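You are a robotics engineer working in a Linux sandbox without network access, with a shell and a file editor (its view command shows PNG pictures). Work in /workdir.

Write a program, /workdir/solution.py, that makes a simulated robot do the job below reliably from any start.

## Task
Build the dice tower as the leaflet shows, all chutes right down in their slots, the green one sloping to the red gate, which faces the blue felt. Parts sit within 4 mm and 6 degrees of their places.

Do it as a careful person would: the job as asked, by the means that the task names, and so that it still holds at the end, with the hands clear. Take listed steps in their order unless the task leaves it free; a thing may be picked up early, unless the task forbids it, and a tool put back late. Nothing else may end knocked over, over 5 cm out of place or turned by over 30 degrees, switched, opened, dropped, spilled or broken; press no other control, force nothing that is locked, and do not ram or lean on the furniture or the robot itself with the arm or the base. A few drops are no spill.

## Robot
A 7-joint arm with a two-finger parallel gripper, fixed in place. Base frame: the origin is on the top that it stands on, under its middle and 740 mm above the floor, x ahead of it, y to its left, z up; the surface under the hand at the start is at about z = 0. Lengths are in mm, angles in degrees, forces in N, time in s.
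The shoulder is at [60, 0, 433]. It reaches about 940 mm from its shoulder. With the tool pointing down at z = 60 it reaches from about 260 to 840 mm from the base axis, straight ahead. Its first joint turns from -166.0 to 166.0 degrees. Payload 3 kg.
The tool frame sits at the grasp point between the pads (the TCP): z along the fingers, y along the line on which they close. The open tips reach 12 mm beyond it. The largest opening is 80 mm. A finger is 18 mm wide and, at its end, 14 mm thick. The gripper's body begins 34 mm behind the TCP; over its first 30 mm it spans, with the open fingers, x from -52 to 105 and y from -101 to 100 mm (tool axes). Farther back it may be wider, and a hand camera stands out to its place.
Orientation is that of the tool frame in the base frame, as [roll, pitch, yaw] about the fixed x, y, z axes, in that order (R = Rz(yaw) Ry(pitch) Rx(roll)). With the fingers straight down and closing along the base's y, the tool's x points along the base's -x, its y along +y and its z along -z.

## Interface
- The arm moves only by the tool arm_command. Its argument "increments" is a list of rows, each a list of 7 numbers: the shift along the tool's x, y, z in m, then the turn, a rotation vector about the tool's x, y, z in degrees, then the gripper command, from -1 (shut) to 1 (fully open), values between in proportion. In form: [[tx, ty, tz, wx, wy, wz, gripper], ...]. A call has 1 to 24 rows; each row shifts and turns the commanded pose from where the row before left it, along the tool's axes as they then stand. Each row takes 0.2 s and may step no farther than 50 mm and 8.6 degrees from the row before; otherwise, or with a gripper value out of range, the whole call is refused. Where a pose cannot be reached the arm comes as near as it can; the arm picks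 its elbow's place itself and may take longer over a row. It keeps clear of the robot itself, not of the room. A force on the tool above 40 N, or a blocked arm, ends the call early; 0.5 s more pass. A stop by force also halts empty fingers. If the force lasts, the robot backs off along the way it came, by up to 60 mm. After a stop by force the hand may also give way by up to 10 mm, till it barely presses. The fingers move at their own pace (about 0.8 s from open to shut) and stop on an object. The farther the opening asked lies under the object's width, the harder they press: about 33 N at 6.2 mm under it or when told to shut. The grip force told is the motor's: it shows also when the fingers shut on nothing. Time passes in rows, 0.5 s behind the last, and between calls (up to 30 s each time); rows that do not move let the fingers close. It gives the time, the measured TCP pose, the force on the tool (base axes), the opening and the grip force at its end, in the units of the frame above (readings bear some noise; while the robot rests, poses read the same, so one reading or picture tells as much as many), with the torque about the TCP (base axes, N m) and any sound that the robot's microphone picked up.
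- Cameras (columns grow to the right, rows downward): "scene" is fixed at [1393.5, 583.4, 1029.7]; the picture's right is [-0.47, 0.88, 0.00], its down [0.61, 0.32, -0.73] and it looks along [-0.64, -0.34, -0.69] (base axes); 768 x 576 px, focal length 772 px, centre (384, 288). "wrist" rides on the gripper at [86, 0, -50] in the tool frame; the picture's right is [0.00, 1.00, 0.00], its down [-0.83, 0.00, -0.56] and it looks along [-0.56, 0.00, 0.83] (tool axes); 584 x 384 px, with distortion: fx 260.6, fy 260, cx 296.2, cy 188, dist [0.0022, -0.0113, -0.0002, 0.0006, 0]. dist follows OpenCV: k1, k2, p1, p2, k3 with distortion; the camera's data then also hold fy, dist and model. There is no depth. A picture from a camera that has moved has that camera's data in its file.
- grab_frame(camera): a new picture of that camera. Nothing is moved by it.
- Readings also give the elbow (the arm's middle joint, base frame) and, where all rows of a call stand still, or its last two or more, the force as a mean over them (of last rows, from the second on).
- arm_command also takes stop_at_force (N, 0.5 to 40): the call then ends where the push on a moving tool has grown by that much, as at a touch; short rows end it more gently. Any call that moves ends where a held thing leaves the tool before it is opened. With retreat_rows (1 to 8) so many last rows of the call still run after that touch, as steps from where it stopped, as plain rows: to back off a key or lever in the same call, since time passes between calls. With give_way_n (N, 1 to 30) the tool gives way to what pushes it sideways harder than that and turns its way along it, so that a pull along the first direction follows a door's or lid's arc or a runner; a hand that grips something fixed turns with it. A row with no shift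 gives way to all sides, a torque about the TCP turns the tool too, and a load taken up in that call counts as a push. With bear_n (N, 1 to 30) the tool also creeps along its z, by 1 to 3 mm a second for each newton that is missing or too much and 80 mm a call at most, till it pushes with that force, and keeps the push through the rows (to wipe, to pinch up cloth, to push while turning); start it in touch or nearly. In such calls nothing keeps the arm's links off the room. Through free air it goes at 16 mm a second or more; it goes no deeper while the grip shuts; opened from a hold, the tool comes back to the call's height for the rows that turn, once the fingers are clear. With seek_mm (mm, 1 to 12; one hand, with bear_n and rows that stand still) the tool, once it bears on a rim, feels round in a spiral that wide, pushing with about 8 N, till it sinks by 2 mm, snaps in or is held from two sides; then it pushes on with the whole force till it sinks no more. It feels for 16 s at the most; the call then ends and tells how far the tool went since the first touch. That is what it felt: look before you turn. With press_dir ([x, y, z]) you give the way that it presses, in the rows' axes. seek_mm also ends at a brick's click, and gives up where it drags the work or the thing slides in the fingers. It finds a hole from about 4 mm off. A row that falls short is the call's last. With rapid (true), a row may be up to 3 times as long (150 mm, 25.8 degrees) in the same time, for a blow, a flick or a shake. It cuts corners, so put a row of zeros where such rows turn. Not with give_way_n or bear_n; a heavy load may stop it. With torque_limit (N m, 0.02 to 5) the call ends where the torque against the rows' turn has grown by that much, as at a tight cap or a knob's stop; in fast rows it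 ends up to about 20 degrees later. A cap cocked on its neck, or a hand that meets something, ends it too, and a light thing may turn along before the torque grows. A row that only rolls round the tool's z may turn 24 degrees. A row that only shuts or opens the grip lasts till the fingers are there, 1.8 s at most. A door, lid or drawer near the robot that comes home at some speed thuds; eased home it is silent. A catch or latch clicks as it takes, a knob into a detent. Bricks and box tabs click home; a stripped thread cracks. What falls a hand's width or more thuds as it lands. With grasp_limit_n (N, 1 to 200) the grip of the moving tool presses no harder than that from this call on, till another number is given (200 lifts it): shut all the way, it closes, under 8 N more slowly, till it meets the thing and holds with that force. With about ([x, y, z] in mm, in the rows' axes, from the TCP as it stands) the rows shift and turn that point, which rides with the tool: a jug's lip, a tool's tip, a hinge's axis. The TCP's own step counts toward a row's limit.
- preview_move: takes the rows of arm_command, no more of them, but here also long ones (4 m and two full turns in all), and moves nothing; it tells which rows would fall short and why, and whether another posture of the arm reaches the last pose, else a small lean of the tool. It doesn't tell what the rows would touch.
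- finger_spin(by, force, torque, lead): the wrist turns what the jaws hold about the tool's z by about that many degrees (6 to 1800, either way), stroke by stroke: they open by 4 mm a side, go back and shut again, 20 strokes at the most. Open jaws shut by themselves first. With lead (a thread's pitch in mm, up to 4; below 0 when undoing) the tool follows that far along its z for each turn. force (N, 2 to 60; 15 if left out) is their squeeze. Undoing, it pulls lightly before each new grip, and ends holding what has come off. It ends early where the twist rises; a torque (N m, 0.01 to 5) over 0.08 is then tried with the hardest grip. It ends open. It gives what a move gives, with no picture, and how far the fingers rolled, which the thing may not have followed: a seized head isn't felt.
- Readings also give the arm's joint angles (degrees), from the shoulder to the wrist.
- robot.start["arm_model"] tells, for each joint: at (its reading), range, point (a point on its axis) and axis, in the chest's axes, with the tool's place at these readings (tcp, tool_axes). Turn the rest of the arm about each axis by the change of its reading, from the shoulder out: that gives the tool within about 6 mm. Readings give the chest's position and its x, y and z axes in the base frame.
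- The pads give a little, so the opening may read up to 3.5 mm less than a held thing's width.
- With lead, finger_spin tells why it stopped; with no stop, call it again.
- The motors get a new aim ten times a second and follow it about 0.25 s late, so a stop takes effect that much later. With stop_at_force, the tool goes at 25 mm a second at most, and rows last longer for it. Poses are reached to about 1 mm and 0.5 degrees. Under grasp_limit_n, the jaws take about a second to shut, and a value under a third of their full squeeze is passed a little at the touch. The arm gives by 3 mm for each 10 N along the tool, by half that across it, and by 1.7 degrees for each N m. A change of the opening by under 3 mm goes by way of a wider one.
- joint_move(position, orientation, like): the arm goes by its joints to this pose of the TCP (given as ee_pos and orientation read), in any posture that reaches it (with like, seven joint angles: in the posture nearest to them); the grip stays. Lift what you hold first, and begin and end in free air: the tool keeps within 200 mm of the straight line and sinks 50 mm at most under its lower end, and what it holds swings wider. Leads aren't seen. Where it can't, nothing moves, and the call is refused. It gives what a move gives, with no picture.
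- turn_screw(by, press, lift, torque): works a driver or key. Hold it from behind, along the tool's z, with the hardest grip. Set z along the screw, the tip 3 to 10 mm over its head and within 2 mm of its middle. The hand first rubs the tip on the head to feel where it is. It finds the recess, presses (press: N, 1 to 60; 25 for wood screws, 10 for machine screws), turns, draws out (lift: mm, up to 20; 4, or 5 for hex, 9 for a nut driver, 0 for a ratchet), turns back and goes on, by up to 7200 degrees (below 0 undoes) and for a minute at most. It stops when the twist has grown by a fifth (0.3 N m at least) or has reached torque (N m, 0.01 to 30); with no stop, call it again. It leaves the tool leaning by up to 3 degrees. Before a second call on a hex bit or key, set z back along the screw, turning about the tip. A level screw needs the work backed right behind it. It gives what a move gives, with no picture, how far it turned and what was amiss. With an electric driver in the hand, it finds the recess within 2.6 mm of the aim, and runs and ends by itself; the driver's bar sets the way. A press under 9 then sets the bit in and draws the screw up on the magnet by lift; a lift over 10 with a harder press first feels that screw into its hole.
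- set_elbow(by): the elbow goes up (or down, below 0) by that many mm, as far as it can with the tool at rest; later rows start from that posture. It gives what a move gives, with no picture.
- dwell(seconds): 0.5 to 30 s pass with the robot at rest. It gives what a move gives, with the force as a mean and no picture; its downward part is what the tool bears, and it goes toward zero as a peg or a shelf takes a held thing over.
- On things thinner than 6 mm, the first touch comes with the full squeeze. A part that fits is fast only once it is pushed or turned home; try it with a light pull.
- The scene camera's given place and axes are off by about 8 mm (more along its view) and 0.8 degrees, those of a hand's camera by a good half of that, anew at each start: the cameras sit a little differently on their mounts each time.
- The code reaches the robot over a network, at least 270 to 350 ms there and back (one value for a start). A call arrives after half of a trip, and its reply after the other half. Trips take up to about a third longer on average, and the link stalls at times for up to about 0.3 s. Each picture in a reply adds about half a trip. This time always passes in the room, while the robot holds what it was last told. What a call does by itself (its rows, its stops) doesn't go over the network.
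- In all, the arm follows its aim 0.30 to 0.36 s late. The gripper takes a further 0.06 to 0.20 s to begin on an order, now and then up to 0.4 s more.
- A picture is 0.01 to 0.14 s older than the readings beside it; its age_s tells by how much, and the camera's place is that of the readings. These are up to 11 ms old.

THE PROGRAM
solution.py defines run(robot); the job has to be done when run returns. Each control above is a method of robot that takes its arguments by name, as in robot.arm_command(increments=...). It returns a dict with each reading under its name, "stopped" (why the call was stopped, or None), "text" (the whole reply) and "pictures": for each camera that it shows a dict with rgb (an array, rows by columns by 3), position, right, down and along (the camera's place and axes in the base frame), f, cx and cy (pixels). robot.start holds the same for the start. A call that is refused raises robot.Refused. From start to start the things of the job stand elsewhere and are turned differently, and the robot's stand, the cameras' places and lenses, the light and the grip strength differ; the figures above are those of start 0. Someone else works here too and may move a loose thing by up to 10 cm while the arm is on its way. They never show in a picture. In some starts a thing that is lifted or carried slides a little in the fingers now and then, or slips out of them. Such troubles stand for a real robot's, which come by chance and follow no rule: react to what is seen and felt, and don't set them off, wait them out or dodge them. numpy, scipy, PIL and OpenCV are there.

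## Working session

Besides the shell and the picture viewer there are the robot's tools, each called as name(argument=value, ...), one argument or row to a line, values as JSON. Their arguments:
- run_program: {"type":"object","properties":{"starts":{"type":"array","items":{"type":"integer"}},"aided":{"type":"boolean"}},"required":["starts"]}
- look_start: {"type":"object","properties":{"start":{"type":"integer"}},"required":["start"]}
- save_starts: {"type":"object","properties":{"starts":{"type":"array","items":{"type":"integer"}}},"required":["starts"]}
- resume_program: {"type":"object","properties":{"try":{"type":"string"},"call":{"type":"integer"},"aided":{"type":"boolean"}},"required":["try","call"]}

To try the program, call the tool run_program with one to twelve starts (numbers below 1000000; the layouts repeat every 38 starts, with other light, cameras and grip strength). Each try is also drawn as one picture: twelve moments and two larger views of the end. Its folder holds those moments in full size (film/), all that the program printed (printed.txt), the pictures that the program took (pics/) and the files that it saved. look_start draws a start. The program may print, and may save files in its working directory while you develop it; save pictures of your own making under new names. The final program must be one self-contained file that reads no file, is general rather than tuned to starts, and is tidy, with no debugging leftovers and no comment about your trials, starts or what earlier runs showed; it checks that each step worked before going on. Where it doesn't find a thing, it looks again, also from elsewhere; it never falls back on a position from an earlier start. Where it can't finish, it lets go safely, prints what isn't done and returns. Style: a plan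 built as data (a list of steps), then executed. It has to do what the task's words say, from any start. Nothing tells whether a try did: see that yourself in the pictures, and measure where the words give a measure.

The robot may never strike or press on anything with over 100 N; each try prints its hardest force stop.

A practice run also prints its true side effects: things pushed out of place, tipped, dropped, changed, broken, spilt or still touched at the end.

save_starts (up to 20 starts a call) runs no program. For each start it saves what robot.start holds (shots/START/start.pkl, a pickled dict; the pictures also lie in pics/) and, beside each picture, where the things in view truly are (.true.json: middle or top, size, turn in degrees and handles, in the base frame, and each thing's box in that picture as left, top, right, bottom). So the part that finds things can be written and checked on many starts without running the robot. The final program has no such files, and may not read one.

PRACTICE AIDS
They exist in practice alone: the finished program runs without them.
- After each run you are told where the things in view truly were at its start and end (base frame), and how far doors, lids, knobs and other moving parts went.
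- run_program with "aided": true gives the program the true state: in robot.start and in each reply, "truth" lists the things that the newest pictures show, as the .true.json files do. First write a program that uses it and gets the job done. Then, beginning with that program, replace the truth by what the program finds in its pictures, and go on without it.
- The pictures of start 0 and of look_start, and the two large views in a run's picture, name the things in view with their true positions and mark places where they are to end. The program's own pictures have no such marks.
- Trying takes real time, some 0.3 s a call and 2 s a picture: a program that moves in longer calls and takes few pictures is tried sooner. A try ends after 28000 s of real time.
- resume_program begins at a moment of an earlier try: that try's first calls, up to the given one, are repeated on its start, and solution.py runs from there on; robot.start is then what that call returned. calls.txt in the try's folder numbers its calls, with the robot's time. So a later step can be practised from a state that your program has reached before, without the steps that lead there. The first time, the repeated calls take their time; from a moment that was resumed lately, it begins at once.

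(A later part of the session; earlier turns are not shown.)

run_program(
  starts=[40,42,43,44,45,46,47,48,49,50,51,52],
  aided=true,
)

```text
start 40: the program ran to its end; ended at 700 s after 317 calls; force stops 0; side effects: none; picture: runs/015_start40/film.png
truly, at the start (base frame, mm): tower base middle [530.0, 179.0, 14.0], turned 31.0 degrees; long chute middle [396.0, 9.0, 42.0], turned 43.0 degrees; short chute middle [443.0, -42.0, 29.0], turned 43.0 degrees; short chute middle [491.0, -94.0, 29.0], turned 43.0 degrees; slotted side wall middle [410.0, -168.0, 95.0], turned 43.0 degrees; slotted side wall middle [362.0, -117.0, 95.0], turned -137.0 degrees; blue end wall middle [806.0, 325.0, 95.0], turned 63.0 degrees; red gate wall middle [868.0, 292.0, 95.0], turned 63.0 degrees; tower crown middle [671.0, 74.0, 15.0], turned 20.0 degrees; dice tower leaflet middle [365.0, 363.0, 133.0], turned 46.0 degrees
truly, at the end (base frame, mm): tower base middle [551.0, 146.0, 14.0], turned 44.0 degrees; long chute middle [511.0, 107.0, 58.0], turned -46.0 degrees; short chute middle [519.0, 116.0, 114.0], turned 134.0 degrees; short chute middle [503.0, 101.0, 155.0], turned -46.0 degrees; slotted side wall middle [490.0, 130.0, 96.0], turned 44.0 degrees; slotted side wall middle [533.0, 85.0, 96.0], turned 44.0 degrees; blue end wall middle [490.0, 86.0, 96.0], turned 134.0 degrees; red gate wall middle [534.0, 129.0, 96.0], turned 134.0 degrees; tower crown middle [511.0, 107.0, 188.0], turned 44.0 degrees; dice tower leaflet middle [365.0, 363.0, 133.0], turned 46.0 degrees; tower chute tray middle [406.0, -83.0, 13.0], turned 43.0 degrees

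start 42: the program ran to its end; ended at 666 s after 300 calls; force stops 0; side effects: none; picture: runs/015_start42/film.png
truly, at the start (base frame, mm): tower base middle [510.0, 169.0, 14.0], turned -13.0 degrees; long chute middle [346.0, 33.0, 42.0], turned 34.0 degrees; short chute middle [385.0, -25.0, 29.0], turned 34.0 degrees; short chute middle [424.0, -84.0, 29.0], turned 34.0 degrees; slotted side wall middle [332.0, -145.0, 95.0], turned 34.0 degrees; slotted side wall middle [293.0, -87.0, 95.0], turned -146.0 degrees; blue end wall middle [717.0, 329.0, 95.0], turned 53.0 degrees; red gate wall middle [773.0, 287.0, 95.0], turned 53.0 degrees; tower crown middle [785.0, 400.0, 23.0], turned -53.0 degrees; dice tower leaflet middle [321.0, 383.0, 133.0], turned 42.0 degrees; tower wall tray middle [753.0, 370.0, 13.0], turned 53.0 degrees
truly, at the end (base frame, mm): tower base middle [510.0, 169.0, 14.0], turned -13.0 degrees; long chute middle [455.0, 182.0, 58.0], turned 77.0 degrees; short chute middle [467.0, 180.0, 114.0], turned 77.0 degrees; short chute middle [446.0, 186.0, 155.0], turned 77.0 degrees; slotted side wall middle [463.0, 212.0, 96.0], turned -13.0 degrees; slotted side wall middle [449.0, 152.0, 96.0], turned -13.0 degrees; blue end wall middle [426.0, 189.0, 96.0], turned 77.0 degrees; red gate wall middle [486.0, 175.0, 96.0], turned 77.0 degrees; tower crown middle [456.0, 183.0, 188.0], turned 166.0 degrees; dice tower leaflet middle [321.0, 383.0, 133.0], turned 42.0 degrees; tower chute tray middle [342.0, -60.0, 13.0], turned 34.0 degrees; tower wall tray middle [753.0, 370.0, 13.0], turned 53.0 degrees

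start 43: the program ran to its end; ended at 253 s after 121 calls; force stops 0; side effects: tower ramp is still touched; picture: runs/015_start43/film.png
truly, at the start (base frame, mm): tower base middle [514.0, 76.0, 14.0], turned -67.0 degrees; long chute middle [256.0, -45.0, 42.0], turned 55.0 degrees; short chute middle [313.0, -85.0, 29.0], turned 55.0 degrees; short chute middle [371.0, -124.0, 29.0], turned 55.0 degrees; slotted side wall middle [308.0, -215.0, 95.0], turned 55.0 degrees; slotted side wall middle [250.0, -175.0, 95.0], turned -125.0 degrees; blue end wall middle [682.0, 332.0, 95.0], turned 22.0 degrees; red gate wall middle [708.0, 267.0, 95.0], turned 22.0 degrees; tower crown middle [662.0, 391.0, 23.0], turned -147.0 degrees; dice tower leaflet middle [306.0, 343.0, 133.0], turned 42.0 degrees
truly, at the end (base frame, mm): tower base middle [514.0, 76.0, 14.0], turned -67.0 degrees; long chute middle [256.0, -46.0, 88.0], turned 56.0 degrees; short chute middle [313.0, -85.0, 29.0], turned 55.0 degrees; short chute middle [371.0, -125.0, 29.0], turned 55.0 degrees; slotted side wall middle [520.0, 138.0, 96.0], turned -67.0 degrees; slotted side wall middle [464.0, 114.0, 96.0], turned -67.0 degrees; blue end wall middle [682.0, 332.0, 95.0], turned 22.0 degrees; red gate wall middle [708.0, 267.0, 95.0], turned 22.0 degrees; tower crown middle [662.0, 391.0, 23.0], turned -147.0 degrees; tower chute tray middle [286.0, -133.0, 13.0], turned 55.0 degrees; dice tower leaflet middle [306.0, 343.0, 133.0], turned 42.0 degrees
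TROUBLE the arm found no way (it found no way there; nothing moved)

start 44: the program ran to its end; ended at 671 s after 313 calls; force stops 0; side effects: none; picture: runs/015_start44/film.png
truly, at the start (base frame, mm): tower base middle [403.0, 378.0, 14.0], turned -97.0 degrees; long chute middle [663.0, 323.0, 42.0], turned 154.0 degrees; short chute middle [693.0, 386.0, 29.0], turned 154.0 degrees; short chute middle [723.0, 449.0, 29.0], turned 154.0 degrees; slotted side wall middle [822.0, 402.0, 95.0], turned 154.0 degrees; slotted side wall middle [792.0, 339.0, 95.0], turned -26.0 degrees; blue end wall middle [148.0, 411.0, 95.0], turned -172.0 degrees; red gate wall middle [139.0, 480.0, 95.0], turned -172.0 degrees; tower crown middle [46.0, 364.0, 23.0], turned -172.0 degrees; dice tower leaflet middle [390.0, 65.0, 133.0], turned 178.0 degrees
truly, at the end (base frame, mm): tower base middle [383.0, 378.0, 14.0], turned -97.0 degrees; short chute middle [388.0, 422.0, 114.0], turned -7.0 degrees; short chute middle [392.0, 443.0, 155.0], turned 173.0 degrees; slotted side wall middle [359.0, 436.0, 96.0], turned -97.0 degrees; blue end wall middle [394.0, 463.0, 96.0], turned 173.0 degrees; red gate wall middle [386.0, 402.0, 96.0], turned 173.0 degrees; tower crown middle [390.0, 433.0, 188.0], turned 173.0 degrees; dice tower leaflet middle [390.0, 65.0, 133.0], turned 178.0 degrees; tower wall tray middle [93.0, 409.0, 13.0], turned -172.0 degrees; tower chute tray middle [744.0, 365.0, 13.0], turned 155.0 degrees

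start 45: the program ran to its end; ended at 678 s after 317 calls; force stops 0; side effects: none; picture: runs/015_start45/film.png
truly, at the start (base frame, mm): tower base middle [252.0, -450.0, 14.0], turned 85.0 degrees; long chute middle [250.0, -720.0, 42.0], turned 103.0 degrees; short chute middle [319.0, -704.0, 29.0], turned 103.0 degrees; short chute middle [387.0, -689.0, 29.0], turned 103.0 degrees; slotted side wall middle [411.0, -796.0, 95.0], turned 103.0 degrees; slotted side wall middle [343.0, -812.0, 95.0], turned -77.0 degrees; blue end wall middle [323.0, -212.0, 95.0], turned 93.0 degrees; red gate wall middle [393.0, -208.0, 95.0], turned 93.0 degrees; tower crown middle [334.0, -89.0, 23.0], turned 13.0 degrees; dice tower leaflet middle [6.0, -486.0, 133.0], turned 83.0 degrees; tower wall tray middle [325.0, -156.0, 13.0], turned 93.0 degrees
truly, at the end (base frame, mm): tower base middle [251.0, -451.0, 14.0], turned 72.0 degrees; long chute middle [234.0, -505.0, 58.0], turned 162.0 degrees; short chute middle [237.0, -493.0, 114.0], turned 162.0 degrees; short chute middle [231.0, -514.0, 155.0], turned 162.0 degrees; slotted side wall middle [205.0, -494.0, 96.0], turned 72.0 degrees; slotted side wall middle [263.0, -513.0, 96.0], turned 72.0 degrees; blue end wall middle [225.0, -533.0, 96.0], turned -18.0 degrees; red gate wall middle [244.0, -474.0, 96.0], turned -18.0 degrees; tower crown middle [234.0, -503.0, 188.0], turned -18.0 degrees; dice tower leaflet middle [6.0, -486.0, 133.0], turned 83.0 degrees; tower chute tray middle [338.0, -756.0, 13.0], turned 102.0 degrees

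start 46: the program ran to its end; ended at 644 s after 296 calls; force stops 0; side effects: none; picture: runs/015_start46/film.png
truly, at the start (base frame, mm): tower base middle [518.0, 337.0, 14.0], turned -71.0 degrees; long chute middle [751.0, 239.0, 42.0], turned -167.0 degrees; short chute middle [736.0, 307.0, 29.0], turned -167.0 degrees; short chute middle [720.0, 375.0, 29.0], turned -167.0 degrees; slotted side wall middle [827.0, 400.0, 95.0], turned -167.0 degrees; slotted side wall middle [843.0, 332.0, 95.0], turned 13.0 degrees; blue end wall middle [213.0, 360.0, 95.0], turned -167.0 degrees; red gate wall middle [198.0, 428.0, 95.0], turned -167.0 degrees; tower crown middle [96.0, 359.0, 23.0], turned -155.0 degrees; dice tower leaflet middle [454.0, 33.0, 133.0], turned -179.0 degrees
truly, at the end (base frame, mm): tower base middle [517.0, 337.0, 14.0], turned -71.0 degrees; long chute middle [498.0, 390.0, 58.0], turned -161.0 degrees; short chute middle [503.0, 379.0, 114.0], turned -161.0 degrees; short chute middle [495.0, 399.0, 155.0], turned -161.0 degrees; slotted side wall middle [528.0, 399.0, 96.0], turned -71.0 degrees; slotted side wall middle [470.0, 379.0, 96.0], turned -71.0 degrees; blue end wall middle [489.0, 418.0, 96.0], turned -161.0 degrees; red gate wall middle [509.0, 360.0, 96.0], turned -161.0 degrees; tower crown middle [499.0, 389.0, 188.0], turned 109.0 degrees; dice tower leaflet middle [454.0, 33.0, 133.0], turned -179.0 degrees; tower chute tray middle [788.0, 324.0, 13.0], turned -167.0 degrees; tower wall tray middle [159.0, 352.0, 13.0], turned -167.0 degrees

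start 47: the program ran to its end; ended at 640 s after 291 calls; force stops 0; side effects: none; picture: runs/015_start47/film.png
truly, at the start (base frame, mm): tower base middle [588.0, 192.0, 14.0], turned -77.0 degrees; long chute middle [330.0, 83.0, 42.0], turned 40.0 degrees; short chute middle [375.0, 30.0, 29.0], turned 40.0 degrees; short chute middle [420.0, -24.0, 29.0], turned 40.0 degrees; slotted side wall middle [336.0, -95.0, 95.0], turned 40.0 degrees; slotted side wall middle [291.0, -41.0, 95.0], turned -140.0 degrees; blue end wall middle [701.0, 389.0, 95.0], turned 47.0 degrees; red gate wall middle [752.0, 342.0, 95.0], turned 47.0 degrees; tower crown middle [670.0, 459.0, 23.0], turned 151.0 degrees; tower chute tray middle [336.0, -9.0, 13.0], turned 40.0 degrees
truly, at the end (base frame, mm): tower base middle [588.0, 192.0, 14.0], turned -77.0 degrees; long chute middle [575.0, 247.0, 58.0], turned 14.0 degrees; short chute middle [579.0, 235.0, 114.0], turned 14.0 degrees; short chute middle [574.0, 256.0, 155.0], turned 14.0 degrees; slotted side wall middle [606.0, 253.0, 96.0], turned -77.0 degrees; slotted side wall middle [546.0, 238.0, 96.0], turned -77.0 degrees; blue end wall middle [569.0, 275.0, 96.0], turned 13.0 degrees; red gate wall middle [583.0, 216.0, 96.0], turned 13.0 degrees; tower crown middle [576.0, 246.0, 188.0], turned 103.0 degrees; dice tower leaflet middle [323.0, 430.0, 133.0], turned 37.0 degrees; tower wall tray middle [742.0, 426.0, 13.0], turned 47.0 degrees

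start 48: the program ran to its end; ended at 335 s after 129 calls; force stops 0; side effects: tower side1 is still touched; picture: runs/015_start48/film.png
truly, at the start (base frame, mm): tower base middle [503.0, 157.0, 14.0], turned -89.0 degrees; long chute middle [329.0, -29.0, 42.0], turned 43.0 degrees; short chute middle [376.0, -80.0, 29.0], turned 43.0 degrees; short chute middle [424.0, -132.0, 29.0], turned 43.0 degrees; slotted side wall middle [343.0, -206.0, 95.0], turned 43.0 degrees; slotted side wall middle [296.0, -155.0, 95.0], turned -137.0 degrees; blue end wall middle [706.0, 324.0, 95.0], turned 50.0 degrees; red gate wall middle [760.0, 279.0, 95.0], turned 50.0 degrees; tower crown middle [663.0, 384.0, 23.0], turned 63.0 degrees; tower chute tray middle [339.0, -121.0, 13.0], turned 43.0 degrees
truly, at the end (base frame, mm): tower base middle [500.0, 135.0, 14.0], turned -89.0 degrees; long chute middle [329.0, -29.0, 42.0], turned 43.0 degrees; short chute middle [376.0, -80.0, 29.0], turned 43.0 degrees; short chute middle [424.0, -132.0, 29.0], turned 43.0 degrees; slotted side wall middle [531.0, 190.0, 96.0], turned -89.0 degrees; slotted side wall middle [470.0, 186.0, 98.0], turned -89.0 degrees; blue end wall middle [706.0, 324.0, 95.0], turned 50.0 degrees; red gate wall middle [760.0, 279.0, 95.0], turned 50.0 degrees; tower crown middle [663.0, 384.0, 23.0], turned 63.0 degrees; dice tower leaflet middle [309.0, 374.0, 133.0], turned 29.0 degrees; tower wall tray middle [746.0, 362.0, 13.0], turned 50.0 degrees; tower chute tray middle [339.0, -121.0, 13.0], turned 43.0 degrees
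TROUBLE the second side wall does not go in

start 49: the program ran to its end; ended at 736 s after 321 calls; force stops 0; side effects: tower crown is still touched; picture: runs/015_start49/film.png
truly, at the start (base frame, mm): tower base middle [434.0, -340.0, 14.0], turned -129.0 degrees; long chute middle [184.0, -293.0, 42.0], turned 11.0 degrees; short chute middle [197.0, -362.0, 29.0], turned 11.0 degrees; short chute middle [211.0, -430.0, 29.0], turned 11.0 degrees; slotted side wall middle [103.0, -451.0, 95.0], turned 11.0 degrees; slotted side wall middle [89.0, -383.0, 95.0], turned -169.0 degrees; blue end wall middle [755.0, -359.0, 95.0], turned -7.0 degrees; red gate wall middle [746.0, -428.0, 95.0], turned -7.0 degrees; tower crown middle [612.0, -481.0, 15.0], turned 177.0 degrees; tower chute tray middle [144.0, -377.0, 13.0], turned 11.0 degrees
truly, at the end (base frame, mm): tower base middle [434.0, -340.0, 14.0], turned -142.0 degrees; long chute middle [479.0, -306.0, 58.0], turned 128.0 degrees; short chute middle [470.0, -313.0, 115.0], turned -52.0 degrees; short chute middle [488.0, -299.0, 156.0], turned 128.0 degrees; slotted side wall middle [497.0, -330.0, 96.0], turned -142.0 degrees; slotted side wall middle [460.0, -282.0, 96.0], turned -142.0 degrees; blue end wall middle [503.0, -288.0, 96.0], turned -52.0 degrees; red gate wall middle [454.0, -325.0, 96.0], turned -52.0 degrees; tower crown middle [480.0, -305.0, 189.0], turned -142.0 degrees; dice tower leaflet middle [503.0, -70.0, 133.0], turned -9.0 degrees; tower wall tray middle [809.0, -370.0, 13.0], turned -7.0 degrees; tower chute tray middle [144.0, -378.0, 13.0], turned 11.0 degrees
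TROUBLE the crown does not go in

start 50: the program ran to its end; ended at 669 s after 311 calls; force stops 0; side effects: none; picture: runs/015_start50/film.png
truly, at the start (base frame, mm): tower base middle [446.0, 357.0, 14.0], turned 11.0 degrees; long chute middle [757.0, 238.0, 42.0], turned -155.0 degrees; short chute middle [727.0, 302.0, 29.0], turned -155.0 degrees; short chute middle [698.0, 365.0, 29.0], turned -155.0 degrees; slotted side wall middle [798.0, 411.0, 95.0], turned -155.0 degrees; slotted side wall middle [827.0, 348.0, 95.0], turned 25.0 degrees; blue end wall middle [186.0, 317.0, 95.0], turned -172.0 degrees; red gate wall middle [177.0, 386.0, 95.0], turned -172.0 degrees; tower crown middle [74.0, 334.0, 23.0], turned -149.0 degrees; tower wall tray middle [131.0, 314.0, 13.0], turned -172.0 degrees
truly, at the end (base frame, mm): tower base middle [447.0, 359.0, 14.0], turned -29.0 degrees; long chute middle [398.0, 386.0, 58.0], turned -119.0 degrees; short chute middle [409.0, 381.0, 114.0], turned -119.0 degrees; short chute middle [390.0, 391.0, 155.0], turned -119.0 degrees; slotted side wall middle [414.0, 412.0, 96.0], turned -29.0 degrees; slotted side wall middle [384.0, 358.0, 96.0], turned -29.0 degrees; blue end wall middle [372.0, 400.0, 96.0], turned -119.0 degrees; red gate wall middle [426.0, 370.0, 96.0], turned -119.0 degrees; tower crown middle [399.0, 385.0, 188.0], turned 151.0 degrees; tower wall tray middle [131.0, 314.0, 13.0], turned -172.0 degrees; dice tower leaflet middle [460.0, 20.0, 133.0], turned 174.0 degrees

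start 51: the program ran to its end; ended at 80 s after 38 calls; force stops 0; side effects: none; picture: runs/015_start51/film.png
truly, at the start (base frame, mm): tower base middle [439.0, 334.0, 14.0], turned 63.0 degrees; long chute middle [737.0, 238.0, 42.0], turned -173.0 degrees; short chute middle [728.0, 308.0, 29.0], turned -173.0 degrees; short chute middle [719.0, 377.0, 29.0], turned -173.0 degrees; slotted side wall middle [828.0, 391.0, 95.0], turned -173.0 degrees; slotted side wall middle [837.0, 322.0, 95.0], turned 7.0 degrees; blue end wall middle [201.0, 332.0, 95.0], turned 175.0 degrees; red gate wall middle [207.0, 402.0, 95.0], turned 175.0 degrees; tower crown middle [89.0, 366.0, 23.0], turned -173.0 degrees; tower wall tray middle [147.0, 341.0, 13.0], turned 175.0 degrees
truly, at the end (base frame, mm): tower base middle [508.0, 383.0, 14.0], turned 65.0 degrees; long chute middle [737.0, 238.0, 42.0], turned -173.0 degrees; short chute middle [728.0, 308.0, 29.0], turned -173.0 degrees; short chute middle [719.0, 377.0, 29.0], turned -173.0 degrees; slotted side wall middle [828.0, 391.0, 95.0], turned -173.0 degrees; slotted side wall middle [837.0, 322.0, 95.0], turned 7.0 degrees; blue end wall middle [201.0, 332.0, 95.0], turned 175.0 degrees; red gate wall middle [207.0, 402.0, 95.0], turned 175.0 degrees; tower crown middle [89.0, 366.0, 23.0], turned -173.0 degrees; dice tower leaflet middle [453.0, 23.0, 133.0], turned 173.0 degrees; tower wall tray middle [147.0, 341.0, 13.0], turned 175.0 degrees
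TROUBLE the base has moved

start 52: the program ran to its end; ended at 618 s after 287 calls; force stops 0; side effects: none; picture: runs/015_start52/film.png
truly, at the start (base frame, mm): tower base middle [443.0, 380.0, 14.0], turned 122.0 degrees; long chute middle [741.0, 243.0, 42.0], turned -171.0 degrees; short chute middle [730.0, 312.0, 29.0], turned -171.0 degrees; short chute middle [719.0, 381.0, 29.0], turned -171.0 degrees; slotted side wall middle [827.0, 399.0, 95.0], turned -171.0 degrees; slotted side wall middle [839.0, 330.0, 95.0], turned 9.0 degrees; blue end wall middle [208.0, 333.0, 95.0], turned -173.0 degrees; red gate wall middle [200.0, 402.0, 95.0], turned -173.0 degrees; tower crown middle [106.0, 316.0, 23.0], turned -152.0 degrees; tower wall tray middle [153.0, 331.0, 13.0], turned -173.0 degrees
truly, at the end (base frame, mm): tower base middle [443.0, 380.0, 14.0], turned 122.0 degrees; long chute middle [473.0, 333.0, 58.0], turned -148.0 degrees; short chute middle [467.0, 343.0, 114.0], turned -148.0 degrees; short chute middle [479.0, 325.0, 155.0], turned -148.0 degrees; slotted side wall middle [446.0, 317.0, 96.0], turned 122.0 degrees; slotted side wall middle [498.0, 350.0, 96.0], turned 122.0 degrees; blue end wall middle [488.0, 308.0, 96.0], turned -148.0 degrees; red gate wall middle [456.0, 360.0, 96.0], turned -148.0 degrees; tower crown middle [472.0, 334.0, 188.0], turned -148.0 degrees; dice tower leaflet middle [468.0, 7.0, 133.0], turned 165.0 degrees; tower wall tray middle [153.0, 331.0, 13.0], turned -173.0 degrees; tower chute tray middle [783.0, 327.0, 13.0], turned -171.0 degrees
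```

```bash
cd /workdir && python3 rep.py 015
```

```text
40 (L2) |0 |1 [30] spot crown 0.69 |2 shift |3 hops3 |4 |5 hops3 |6 |7 |8 |9 |10 t 640.70 cpu 84.33 :: 
42 (L4) |0 |1 [30] spot crown 0.79 [30] spot crown 0.76 [30] spot crown 0.68 |2 |3 |4 |5 |6 |7 |8 |9 |10 t 601.00 cpu 79.86 :: 
43 (L5) |0 |1 |2 |3 |4 |5 [121] TROUBLE Trouble('the arm found no way (it found no way there; nothing moved)') t 213.30 cpu 33.80 :: TROUBLE the arm found no way (it found no way there; nothing moved)
44 (L6) |0 |1 |2 shift |3 |4 |5 |6 |7 |8 |9 hops3 |10 t 613.40 cpu 77.71 :: 
45 (L7) |0 |1 |2 shift |3 |4 |5 |6 |7 |8 |9 |10 t 603.40 cpu 73.02 :: 
46 (L8) |0 |1 |2 |3 |4 |5 |6 |7 |8 |9 SLIDE[256][1.4, -0.2, 5.5] tilt 0/0.15 SLIDE[259][1.6, 0.5, 5.1] tilt 0/0.17 |10 t 581.90 cpu 70.03 :: 
47 (L9) |0 |1 |2 |3 |4 |5 |6 |7 |8 |9 |10 t 583.40 cpu 75.81 :: 
48 (L10) |0 |1 |2 shift |3 |4 SLIDE[95][-5.5, 0.5, 9.6] tilt 0/0.29 SLIDE[99][-5.6, 0.4, 9.5] tilt 0/0.08 SLIDE[102][-5.7, -0.6, 8.6] tilt 0/0.15 [129] TROUBLE Trouble('the second side wall does not go in') hops27 t 167.40 cpu 35.45 :: TROUBLE the second side wall does not go in
49 (L11) |0 |1 |2 shift |3 |4 |5 |6 |7 |8 |9 |10 SLIDE[293][0.1, 0.6, 16.4] tilt 1/0.11 SLIDE[297][-0.2, -0.1, 16.0] tilt 1/0.15 SLIDE[300][-0.5, -0.0, 15.5] tilt 0/0.17 [321] TROUBLE Trouble('the crown does not go in') hops21 t 607.50 cpu 82.77 :: TROUBLE the crown does not go in
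50 (L12) |0 |1 |2 shift |3 |4 |5 |6 |7 |8 hops3 |9 |10 t 612.30 cpu 81.43 :: 
51 (L13) |0 |1 |2 shift [38] TROUBLE Trouble('the base has moved') t 63.50 cpu 15.39 :: TROUBLE the base has moved
52 (L14) |0 |1 |2 |3 |4 |5 |6 |7 |8 |9 |10 t 555.50 cpu 63.43 :: 
```

```bash
cd /workdir && tail -12 runs/015_start43/trace.txt | cut -c1-190; echo; sed -n '/step 4/,$p' runs/015_start48/trace.txt | grep -v STOP | cut -c1-170; echo;  sed -n '/step 10/,$p' runs/015_start49/trace.txt | grep -v STOP | cut -c1-170
```

```text
[107]   hop [ -16.5   -4.6  -36.3  155.6 -106.9  -20.6  -10. ] [ 397.1 -186.   296.1] 0.00 226.50
[108]   hop [ -54.9   19.4   18.4  165.7 -124.9    7.5   32. ] [256.  -45.1 111. ] 0.00 229.30
[111] pic 26 wrist
[111]   fit 39 green chute  pics [26] q 0.82 n 95 [ 0.41  0.44  0.01  0.07  0.01 -0.33] [0.37 0.16 0.1  0.15 0.1  0.12]
[111]   fit 40 green chute  pics [25 26] q 0.78 n 240 [-0.22  0.08 -0.13  0.17  0.02  0.14] [0.13 0.15 0.07 0.14 0.09 0.11]
[116] closed 4.40
[117] pic 27 wrist
[117] in hand [ 0.65  0.22 -0.82  0.22  0.01  0.3 ]
[120] pic 28 wrist
[120]   TRUTH held long chute err(tool) [0.32 0.62 0.81] tilt 1 est 0.54 yaw 56.00 est 55.72
[120]   fit 41 green chute held pics [28] q 0.87 n 81 [-0.1  -0.61 -0.69 -0.06  1.6  -0.08] [0.93 0.11 1.19 0.14 0.86 0.11]
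[121] TROUBLE Trouble('the arm found no way (it found no way there; nothing moved)')

[75] ==== step 4 stand the second side wall t 167.40 cpu 35.45
[76]   hop [ -37.3   -7.1   -4.6  164.1   15.    34.4 -152.7] [ 303.5 -200.5  215.3] 0.00 175.00
[78] pic 20 wrist
[78]   fit 29 second side wall  pics [20] q 0.53 n 228 [-2.15  0.98  0.01  0.15  0.08  0.34] [0.25 0.36 0.1  0.13 0.08 0.32]
[78]   fit 30 second side wall  pics [20] q 0.83 n 226 [ 2.55 -0.44  0.01 -0.21 -0.12  0.44] [0.22 0.28 0.1  0.11 0.08 0.29]
[78] grip second side wall [  0.     0.   162.89 -46.59   0.   173.87] 0.06 [  91.88   79.25  -80.62  163.38   66.     66.81 -105.  ]
[79]   hop [ -12.6    2.6  -30.3  143.6    0.6   58.1 -137.8] [ 333.  -257.5  249.2] 0.00 183.40
[80]   hop [   5.    24.3  -54.3  132.2   20.1   72.4 -127.6] [ 314.4 -288.3  222.5] 0.00 185.30
[81]   hop [  43.8   48.9  -74.9  144.5   32.7   71.  -115.7] [ 276. -223.  199.] 0.00 187.60
[82]   hop [  85.5   78.   -97.7  156.3   49.3   71.6 -107. ] [ 332.9 -181.9  306.4] 0.00 190.00
[83]   hop [  91.4   75.2  -81.1  163.8   63.7   63.2 -103.5] [ 296.  -156.8  216. ] 0.00 191.70
[86] pic 21 wrist
[86]   fit 31 second side wall  pics [21] q 0.81 n 110 [-0.25 -0.77  0.   -0.05 -0.    0.18] [0.34 0.24 0.1  0.09 0.09 0.23]
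[86]   fit 32 second side wall  pics [20 21] q 0.81 n 336 [-0.    0.13 -0.04  0.02 -0.07 -0.04] [0.18 0.2  0.08 0.08 0.07 0.18]
[91] closed 4.70
[92] pic 22 wrist
[92] in hand [ 0.04  0.48 -0.42  0.05  0.07 -0.22]
[95] pic 23 wrist
[95]   TRUTH held slotted side wall err(tool) [-5.53  0.52  9.57] tilt 0 est 0.29 yaw -137.00 est -136.87
[95]   fit 33 second side wall held pics [23] q 0.84 n 82 [ 2.74 -0.15 -3.22 -0.24  0.6  -0.06] [0.7  0.18 2.55 0.1  0.31 0.22]
[96]   hop [  81.2   73.9 -105.8  149.    39.2   74.1 -106.4] [ 359.1 -197.4  366.5] 4.20 215.10
[97]   hop [104.3  40.8 -68.6 135.7  18.   47.5 -70.3] [470.2 190.7 215.4] 4.20 217.60
[99] pic 24 wrist
[99]   TRUTH held slotted side wall err(tool) [-5.61  0.42  9.46] tilt 0 est 0.08 yaw -89.00 est -89.02
[99]   fit 34 second side wall held pics [24] q 0.71 n 86 [ 1.17  0.11  1.52 -0.23 -0.23  0.18] [0.77 0.18 3.11 0.11 0.39 0.23]
[99]   fit 35 base  pics [24] q 0.75 n 163 [-0.08 -1.19 -0.   -0.    0.    0.06] [0.17 0.17 0.   0.   0.   0.12]
[99]   fit 36 base  pics [24] q 0.69 n 174 [-0.   -0.01  0.   -0.    0.   -0.18] [0.11 0.11 0.   0.   0.   0.09]
[102] pic 25 wrist
[102]   TRUTH held slotted side wall err(tool) [-5.72 -0.6   8.65] tilt 0 est 0.15 yaw -89.00 est -89.04
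[102]   fit 37 second side wall held pics [25] q 0.86 n 82 [ 2.56 -0.44 -5.09  0.19  0.6  -0.32] [0.71 0.16 2.65 0.1  0.31 0.22]
[102]   fit 38 base  pics [25] q 0.76 n 174 [ 0.14 -1.22 -0.   -0.    0.    0.2 ] [0.14 0.15 0.   0.   0.   0.11]
[102]   fit 39 base  pics [25] q 0.69 n 163 [ 0.05 -0.02  0.    0.   -0.   -0.13] [0.1  0.11 0.   0.   0.   0.08]
[103] feel True [0. 0.] 11.80 [ 0.77  1.82 11.8   0.   -0.37  0.2 ]
[104] feel True [-1.2  0. ] 11.80 [-0.02  0.93 11.8   0.   -0.17  0.2 ]
[105] feel True [1.2 0. ] 11.79 [ 0.63  1.41 11.79 -0.    0.03  0.2 ]
[106] feel True [ 0.  -1.2] 11.79 [ 0.29  0.12 11.79  0.   -0.07  0.2 ]
[107] feel True [0.  1.2] 11.69 [ 0.03  2.17 11.69 -0.09 -0.07  0.15]
[108] feel True [-1.2 -1.2] 11.60 [-0.94 -0.66 11.6   0.   -0.17  0.1 ]
[109] feel True [-1.2  1.2] 11.69 [-1.47  2.2  11.69 -0.09 -0.07  0.15]
[110] feel True [ 1.2 -1.2] 11.80 [ 0.21 -0.35 11.8   0.09  0.13  0.15]
[111] feel True [1.2 1.2] 11.59 [-0.19  1.52 11.59  0.   -0.07  0.2 ]
[112] feel True [-2.4  0. ] 12.00 [-3.08  0.96 12.   -0.    0.03  0.2 ]
[113] feel True [2.4 0. ] 12.09 [ 1.61  1.4  12.09  0.   -0.07  0.2 ]
[114] feel True [-2.4 -1.2] 11.89 [-2.8   0.72 11.89 -0.09 -0.07  0.15]
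[115] feel True [-2.4  1.2] 12.20 [-3.97  2.29 12.2  -0.17 -0.07  0.2 ]
[116] feel True [ 2.4 -1.2] 11.89 [ 0.79  0.51 11.89  0.   -0.07  0.1 ]
[117] feel True [2.4 1.2] 11.80 [ 1.1   1.98 11.8  -0.26 -0.27  0.15]
[118] feel True [-3.6  0. ] 12.29 [-5.6   0.61 12.29  0.   -0.07  0.1 ]
[119] feel True [3.6 0. ] 12.00 [ 1.03  0.65 12.   -0.09  0.13  0.15]
[120] feel True [ 0.  -2.4] 12.89 [-2.44 -1.1  12.89  0.09 -0.07  0.15]
[121] feel True [0.  2.4] 12.29 [-2.46  3.11 12.29 -0.09 -0.07  0.15]
[122] feel True [-1.2 -2.4] 12.10 [-3.86 -2.01 12.1   0.   -0.17  0.1 ]
[123] feel True [-1.2  2.4] 12.09 [-4.46  2.95 12.09 -0.09 -0.07  0.05]
[124] feel True [ 1.2 -2.4] 12.10 [-1.65 -1.45 12.1   0.   -0.17  0.2 ]
[125] feel True [1.2 2.4] 12.10 [-1.85  3.36 12.1  -0.17 -0.07  0.1 ]
[126] feel True [-3.6 -1.2] 12.09 [-7.11 -0.01 12.09 -0.09 -0.07  0.15]
[127] feel True [-3.6  1.2] 13.60 [-7.57  1.1  13.6  -0.26  0.03  0.05]
[128] feel True [ 3.6 -1.2] 12.40 [-1.08 -0.26 12.4  -0.17  0.13 -0.  ]
[129] feel True [3.6 1.2] 14.00 [ 7.21  0.72 14.   -0.17 -0.07  0.1 ]
[129] TROUBLE Trouble('the second side wall does not go in')

[276] ==== step 10 put on the crown t 607.50 cpu 82.77
[277]   hop [-36.5  73.7  -3.5  47.7  -5.5  70.1 -34.5] [ 627.2 -481.1   95.2] 0.00 611.30
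[279] pic 62 wrist
[279]   fit 108 crown  pics [62] q 0.78 n 105 [ 0.39 -0.74  0.16 -0.    0.    0.06] [0.12 0.09 0.2  0.   0.   0.15]
[279] grip crown [ -0.  -33.2  25.5  -0.   -0.   -0. ] 0.48 [-42.25  68.5   -1.34  63.3    1.67  48.21 -41.  ]
[280]   hop [-39.   57.   -2.3  75.2  -3.8  55.2 -35.5] [ 591.  -472.6  123.2] 0.00 618.80
[281]   hop [-42.3  68.6  -1.3  62.9   1.5  48.7 -40.8] [ 609.7 -515.4   70.8] 0.00 620.20
[284] pic 63 wrist
[284]   fit 109 crown  pics [63] q 0.67 n 135 [-0.35  0.14  0.   -0.08  0.01 -0.05] [0.12 0.1  0.09 0.16 0.09 0.14]
[284]   fit 110 crown  pics [62 63] q 0.71 n 239 [ 0.28 -0.06  0.02 -0.01  0.02 -0.04] [0.09 0.08 0.08 0.15 0.09 0.1 ]
[289] closed 10.80
[290] pic 64 wrist
[290] in hand [-0.09 -0.57 -0.05  0.03 -0.11  0.03]
[293] pic 65 wrist
[293]   TRUTH held tower crown err(tool) [ 0.06  0.55 16.42] tilt 1 est 0.11 yaw 177.00 est -2.92
[293]   fit 111 crown held pics [65] q 0.25 n 91 [ 0.43 -0.16  0.53  0.15  0.24  0.11] [0.3  0.19 0.29 0.23 0.23 0.23]
[294]   hop [-44.4  20.5   4.1 116.8  -0.6  42.9 -59. ] [ 515.1 -385.7  267.5] 10.40 643.70
[295]   hop [-44.4  17.    7.  127.2  -3.6  36.2 -72.4] [ 497.7 -333.2  242. ] 10.40 645.10
[297] pic 66 wrist
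[297]   TRUTH held tower crown err(tool) [-0.19 -0.06 15.99] tilt 1 est 0.15 yaw -142.00 est 37.52
[297]   fit 112 crown held pics [66] q 0.28 n 100 [ 0.41 -0.1  -3.19 -0.29  2.26  0.13] [0.28 0.16 0.22 0.21 0.21 0.21]
[297]   fit 113 base  pics [66] q 0.77 n 65 [ 0.41 -0.89 -0.    0.    0.    0.54] [0.25 0.24 0.   0.   0.   0.24]
[297]   fit 114 base  pics [66] q 0.72 n 66 [ 0.06 -0.   -0.    0.    0.   -0.04] [0.13 0.12 0.   0.   0.   0.1 ]
[297]   fit 115 first side wall  pics [66] q 0.64 n 56 [-0.02  0.02  0.   -1.05 -0.    0.  ] [0.36 0.27 0.1  0.13 0.17 0.45]
[297] wall first side wall [-0.32 31.24 -0.39] [  0.32  33.   179.21]
[297]   fit 116 second side wall  pics [66] q 0.10 n 13 [ 0.05 -0.06  0.    0.6   0.03 -0.04] [0.37 0.39 0.1  0.31 0.17 0.5 ]
[297] wall second side wall [ -0.03 -30.32  -0.71] [ -0.23 -31.4  179.34]
[297]   fit 117 red wall  pics [66] q 0.75 n 192 [-0.04  0.04 -0.01 -0.03  0.07  0.13] [0.18 0.16 0.1  0.07 0.1  0.21]
[297] wall red wall [30.73 -0.16 89.93] [ 30.58   0.03 179.03]
[297]   fit 118 blue wall  pics [66] q 0.94 n 9 [ 0.    0.02  0.   -0.17 -0.    0.02] [0.4  0.39 0.1  0.19 0.2  0.49]
[297] wall blue wall [-31.58   0.21  89.83] [-31.26   1.89 179.21]
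[300] pic 67 wrist
[300]   TRUTH held tower crown err(tool) [-0.47 -0.02 15.49] tilt 0 est 0.17 yaw -142.00 est 37.51
[300]   fit 119 crown held pics [67] q 0.33 n 101 [-0.69 -0.2  -2.84  0.09 -1.3  -0.13] [0.23 0.13 0.25 0.21 0.18 0.18]
[300]   fit 120 base  pics [67] q 0.73 n 67 [ 0.19  0.02 -0.    0.    0.   -0.29] [0.22 0.21 0.   0.   0.   0.22]
[300]   fit 121 base  pics [67] q 0.71 n 66 [ 0.05 -0.02 -0.    0.    0.   -0.04] [0.13 0.11 0.   0.   0.   0.1 ]
[300]   fit 122 first side wall  pics [67] q 0.73 n 45 [-0.03  0.17  0.    0.23 -0.02  0.13] [0.35 0.28 0.1  0.16 0.18 0.45]
[300] wall first side wall [-0.34 31.49 -0.26] [  0.24  32.53 179.22]
[300]   fit 123 second side wall  pics [67] q 0.40 n 6 [-0.03  0.05  0.   -0.55 -0.02 -0.03] [0.38 0.39 0.1  0.22 0.19 0.5 ]
[300] wall second side wall [ -0.03 -30.32  -0.71] [ -0.23 -31.4  179.34]
[300]   fit 124 red wall  pics [67] q 0.77 n 147 [0.37 0.12 0.01 0.22 0.17 0.12] [0.17 0.15 0.1  0.13 0.11 0.3 ]
[300] wall red wall [30.53  0.16 90.05] [ 31.07   0.88 179.03]
[300]   fit 125 blue wall  pics [67] q 0.50 n 24 [ 0.02 -0.14 -0.01  1.43 -0.    0.07] [0.38 0.39 0.1  0.19 0.19 0.48]
[300] wall blue wall [-31.58   0.21  89.83] [-31.26   1.89 179.21]
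[301] feel True [0. 0.] 15.67 [ 0.72 -0.45 15.67  0.2  -0.11 -0.03]
[302] feel True [-2.  0.] 15.81 [-1.33  0.45 15.81  0.1  -0.11 -0.03]
[303] feel True [ 0. -2.] 15.57 [ 0.65 -2.45 15.57  0.2  -0.01 -0.03]
[304] feel True [0. 2.] 15.67 [ 0.12  1.62 15.67  0.2  -0.01 -0.03]
[305] feel True [2. 0.] 15.41 [ 2.12 -0.01 15.41  0.1  -0.01  0.07]
[306] feel True [-2. -2.] 15.37 [-1.31 -2.7  15.37  0.2  -0.01 -0.03]
[307] feel True [-2.  2.] 15.51 [-1.18  1.19 15.51  0.1  -0.01 -0.03]
[308] feel True [ 2. -2.] 15.27 [ 2.07 -2.4  15.27  0.2  -0.01 -0.03]
[309] feel True [2. 2.] 15.27 [ 1.82  1.2  15.27  0.2  -0.01 -0.03]
[310] feel True [-4.  0.] 15.87 [-2.91  0.08 15.87  0.2  -0.11 -0.03]
[311] feel True [ 0. -4.] 15.17 [ 0.31 -3.98 15.17  0.2   0.09 -0.03]
[312] feel True [0. 4.] 15.43 [ 0.22  3.38 15.43 -0.2  -0.01 -0.03]
[313] feel True [4. 0.] 15.33 [ 4.   -0.82 15.33 -0.2  -0.01  0.07]
[314] feel True [-4. -2.] 15.33 [-2.78 -2.72 15.33 -0.2  -0.11 -0.03]
[315] feel True [-4.  2.] 15.43 [-2.72  1.22 15.43 -0.2  -0.11  0.07]
[316] feel True [-2. -4.] 14.73 [-1.23 -4.28 14.73 -0.2   0.09  0.07]
[317] feel True [-2.  4.] 15.28 [-1.06  2.89 15.28 -0.3  -0.01  0.07]
[318] feel True [ 2. -4.] 14.73 [ 2.3  -4.18 14.73 -0.2  -0.01  0.07]
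[319] feel True [2. 4.] 14.88 [ 2.06  2.52 14.88 -0.3  -0.01  0.07]
[320] feel True [ 4. -2.] 14.69 [ 3.6  -3.75 14.69 -0.1  -0.01  0.07]
[321] feel True [4. 2.] 14.83 [ 3.91  0.38 14.83 -0.2  -0.01  0.07]
[321] TROUBLE Trouble('the crown does not go in')
```

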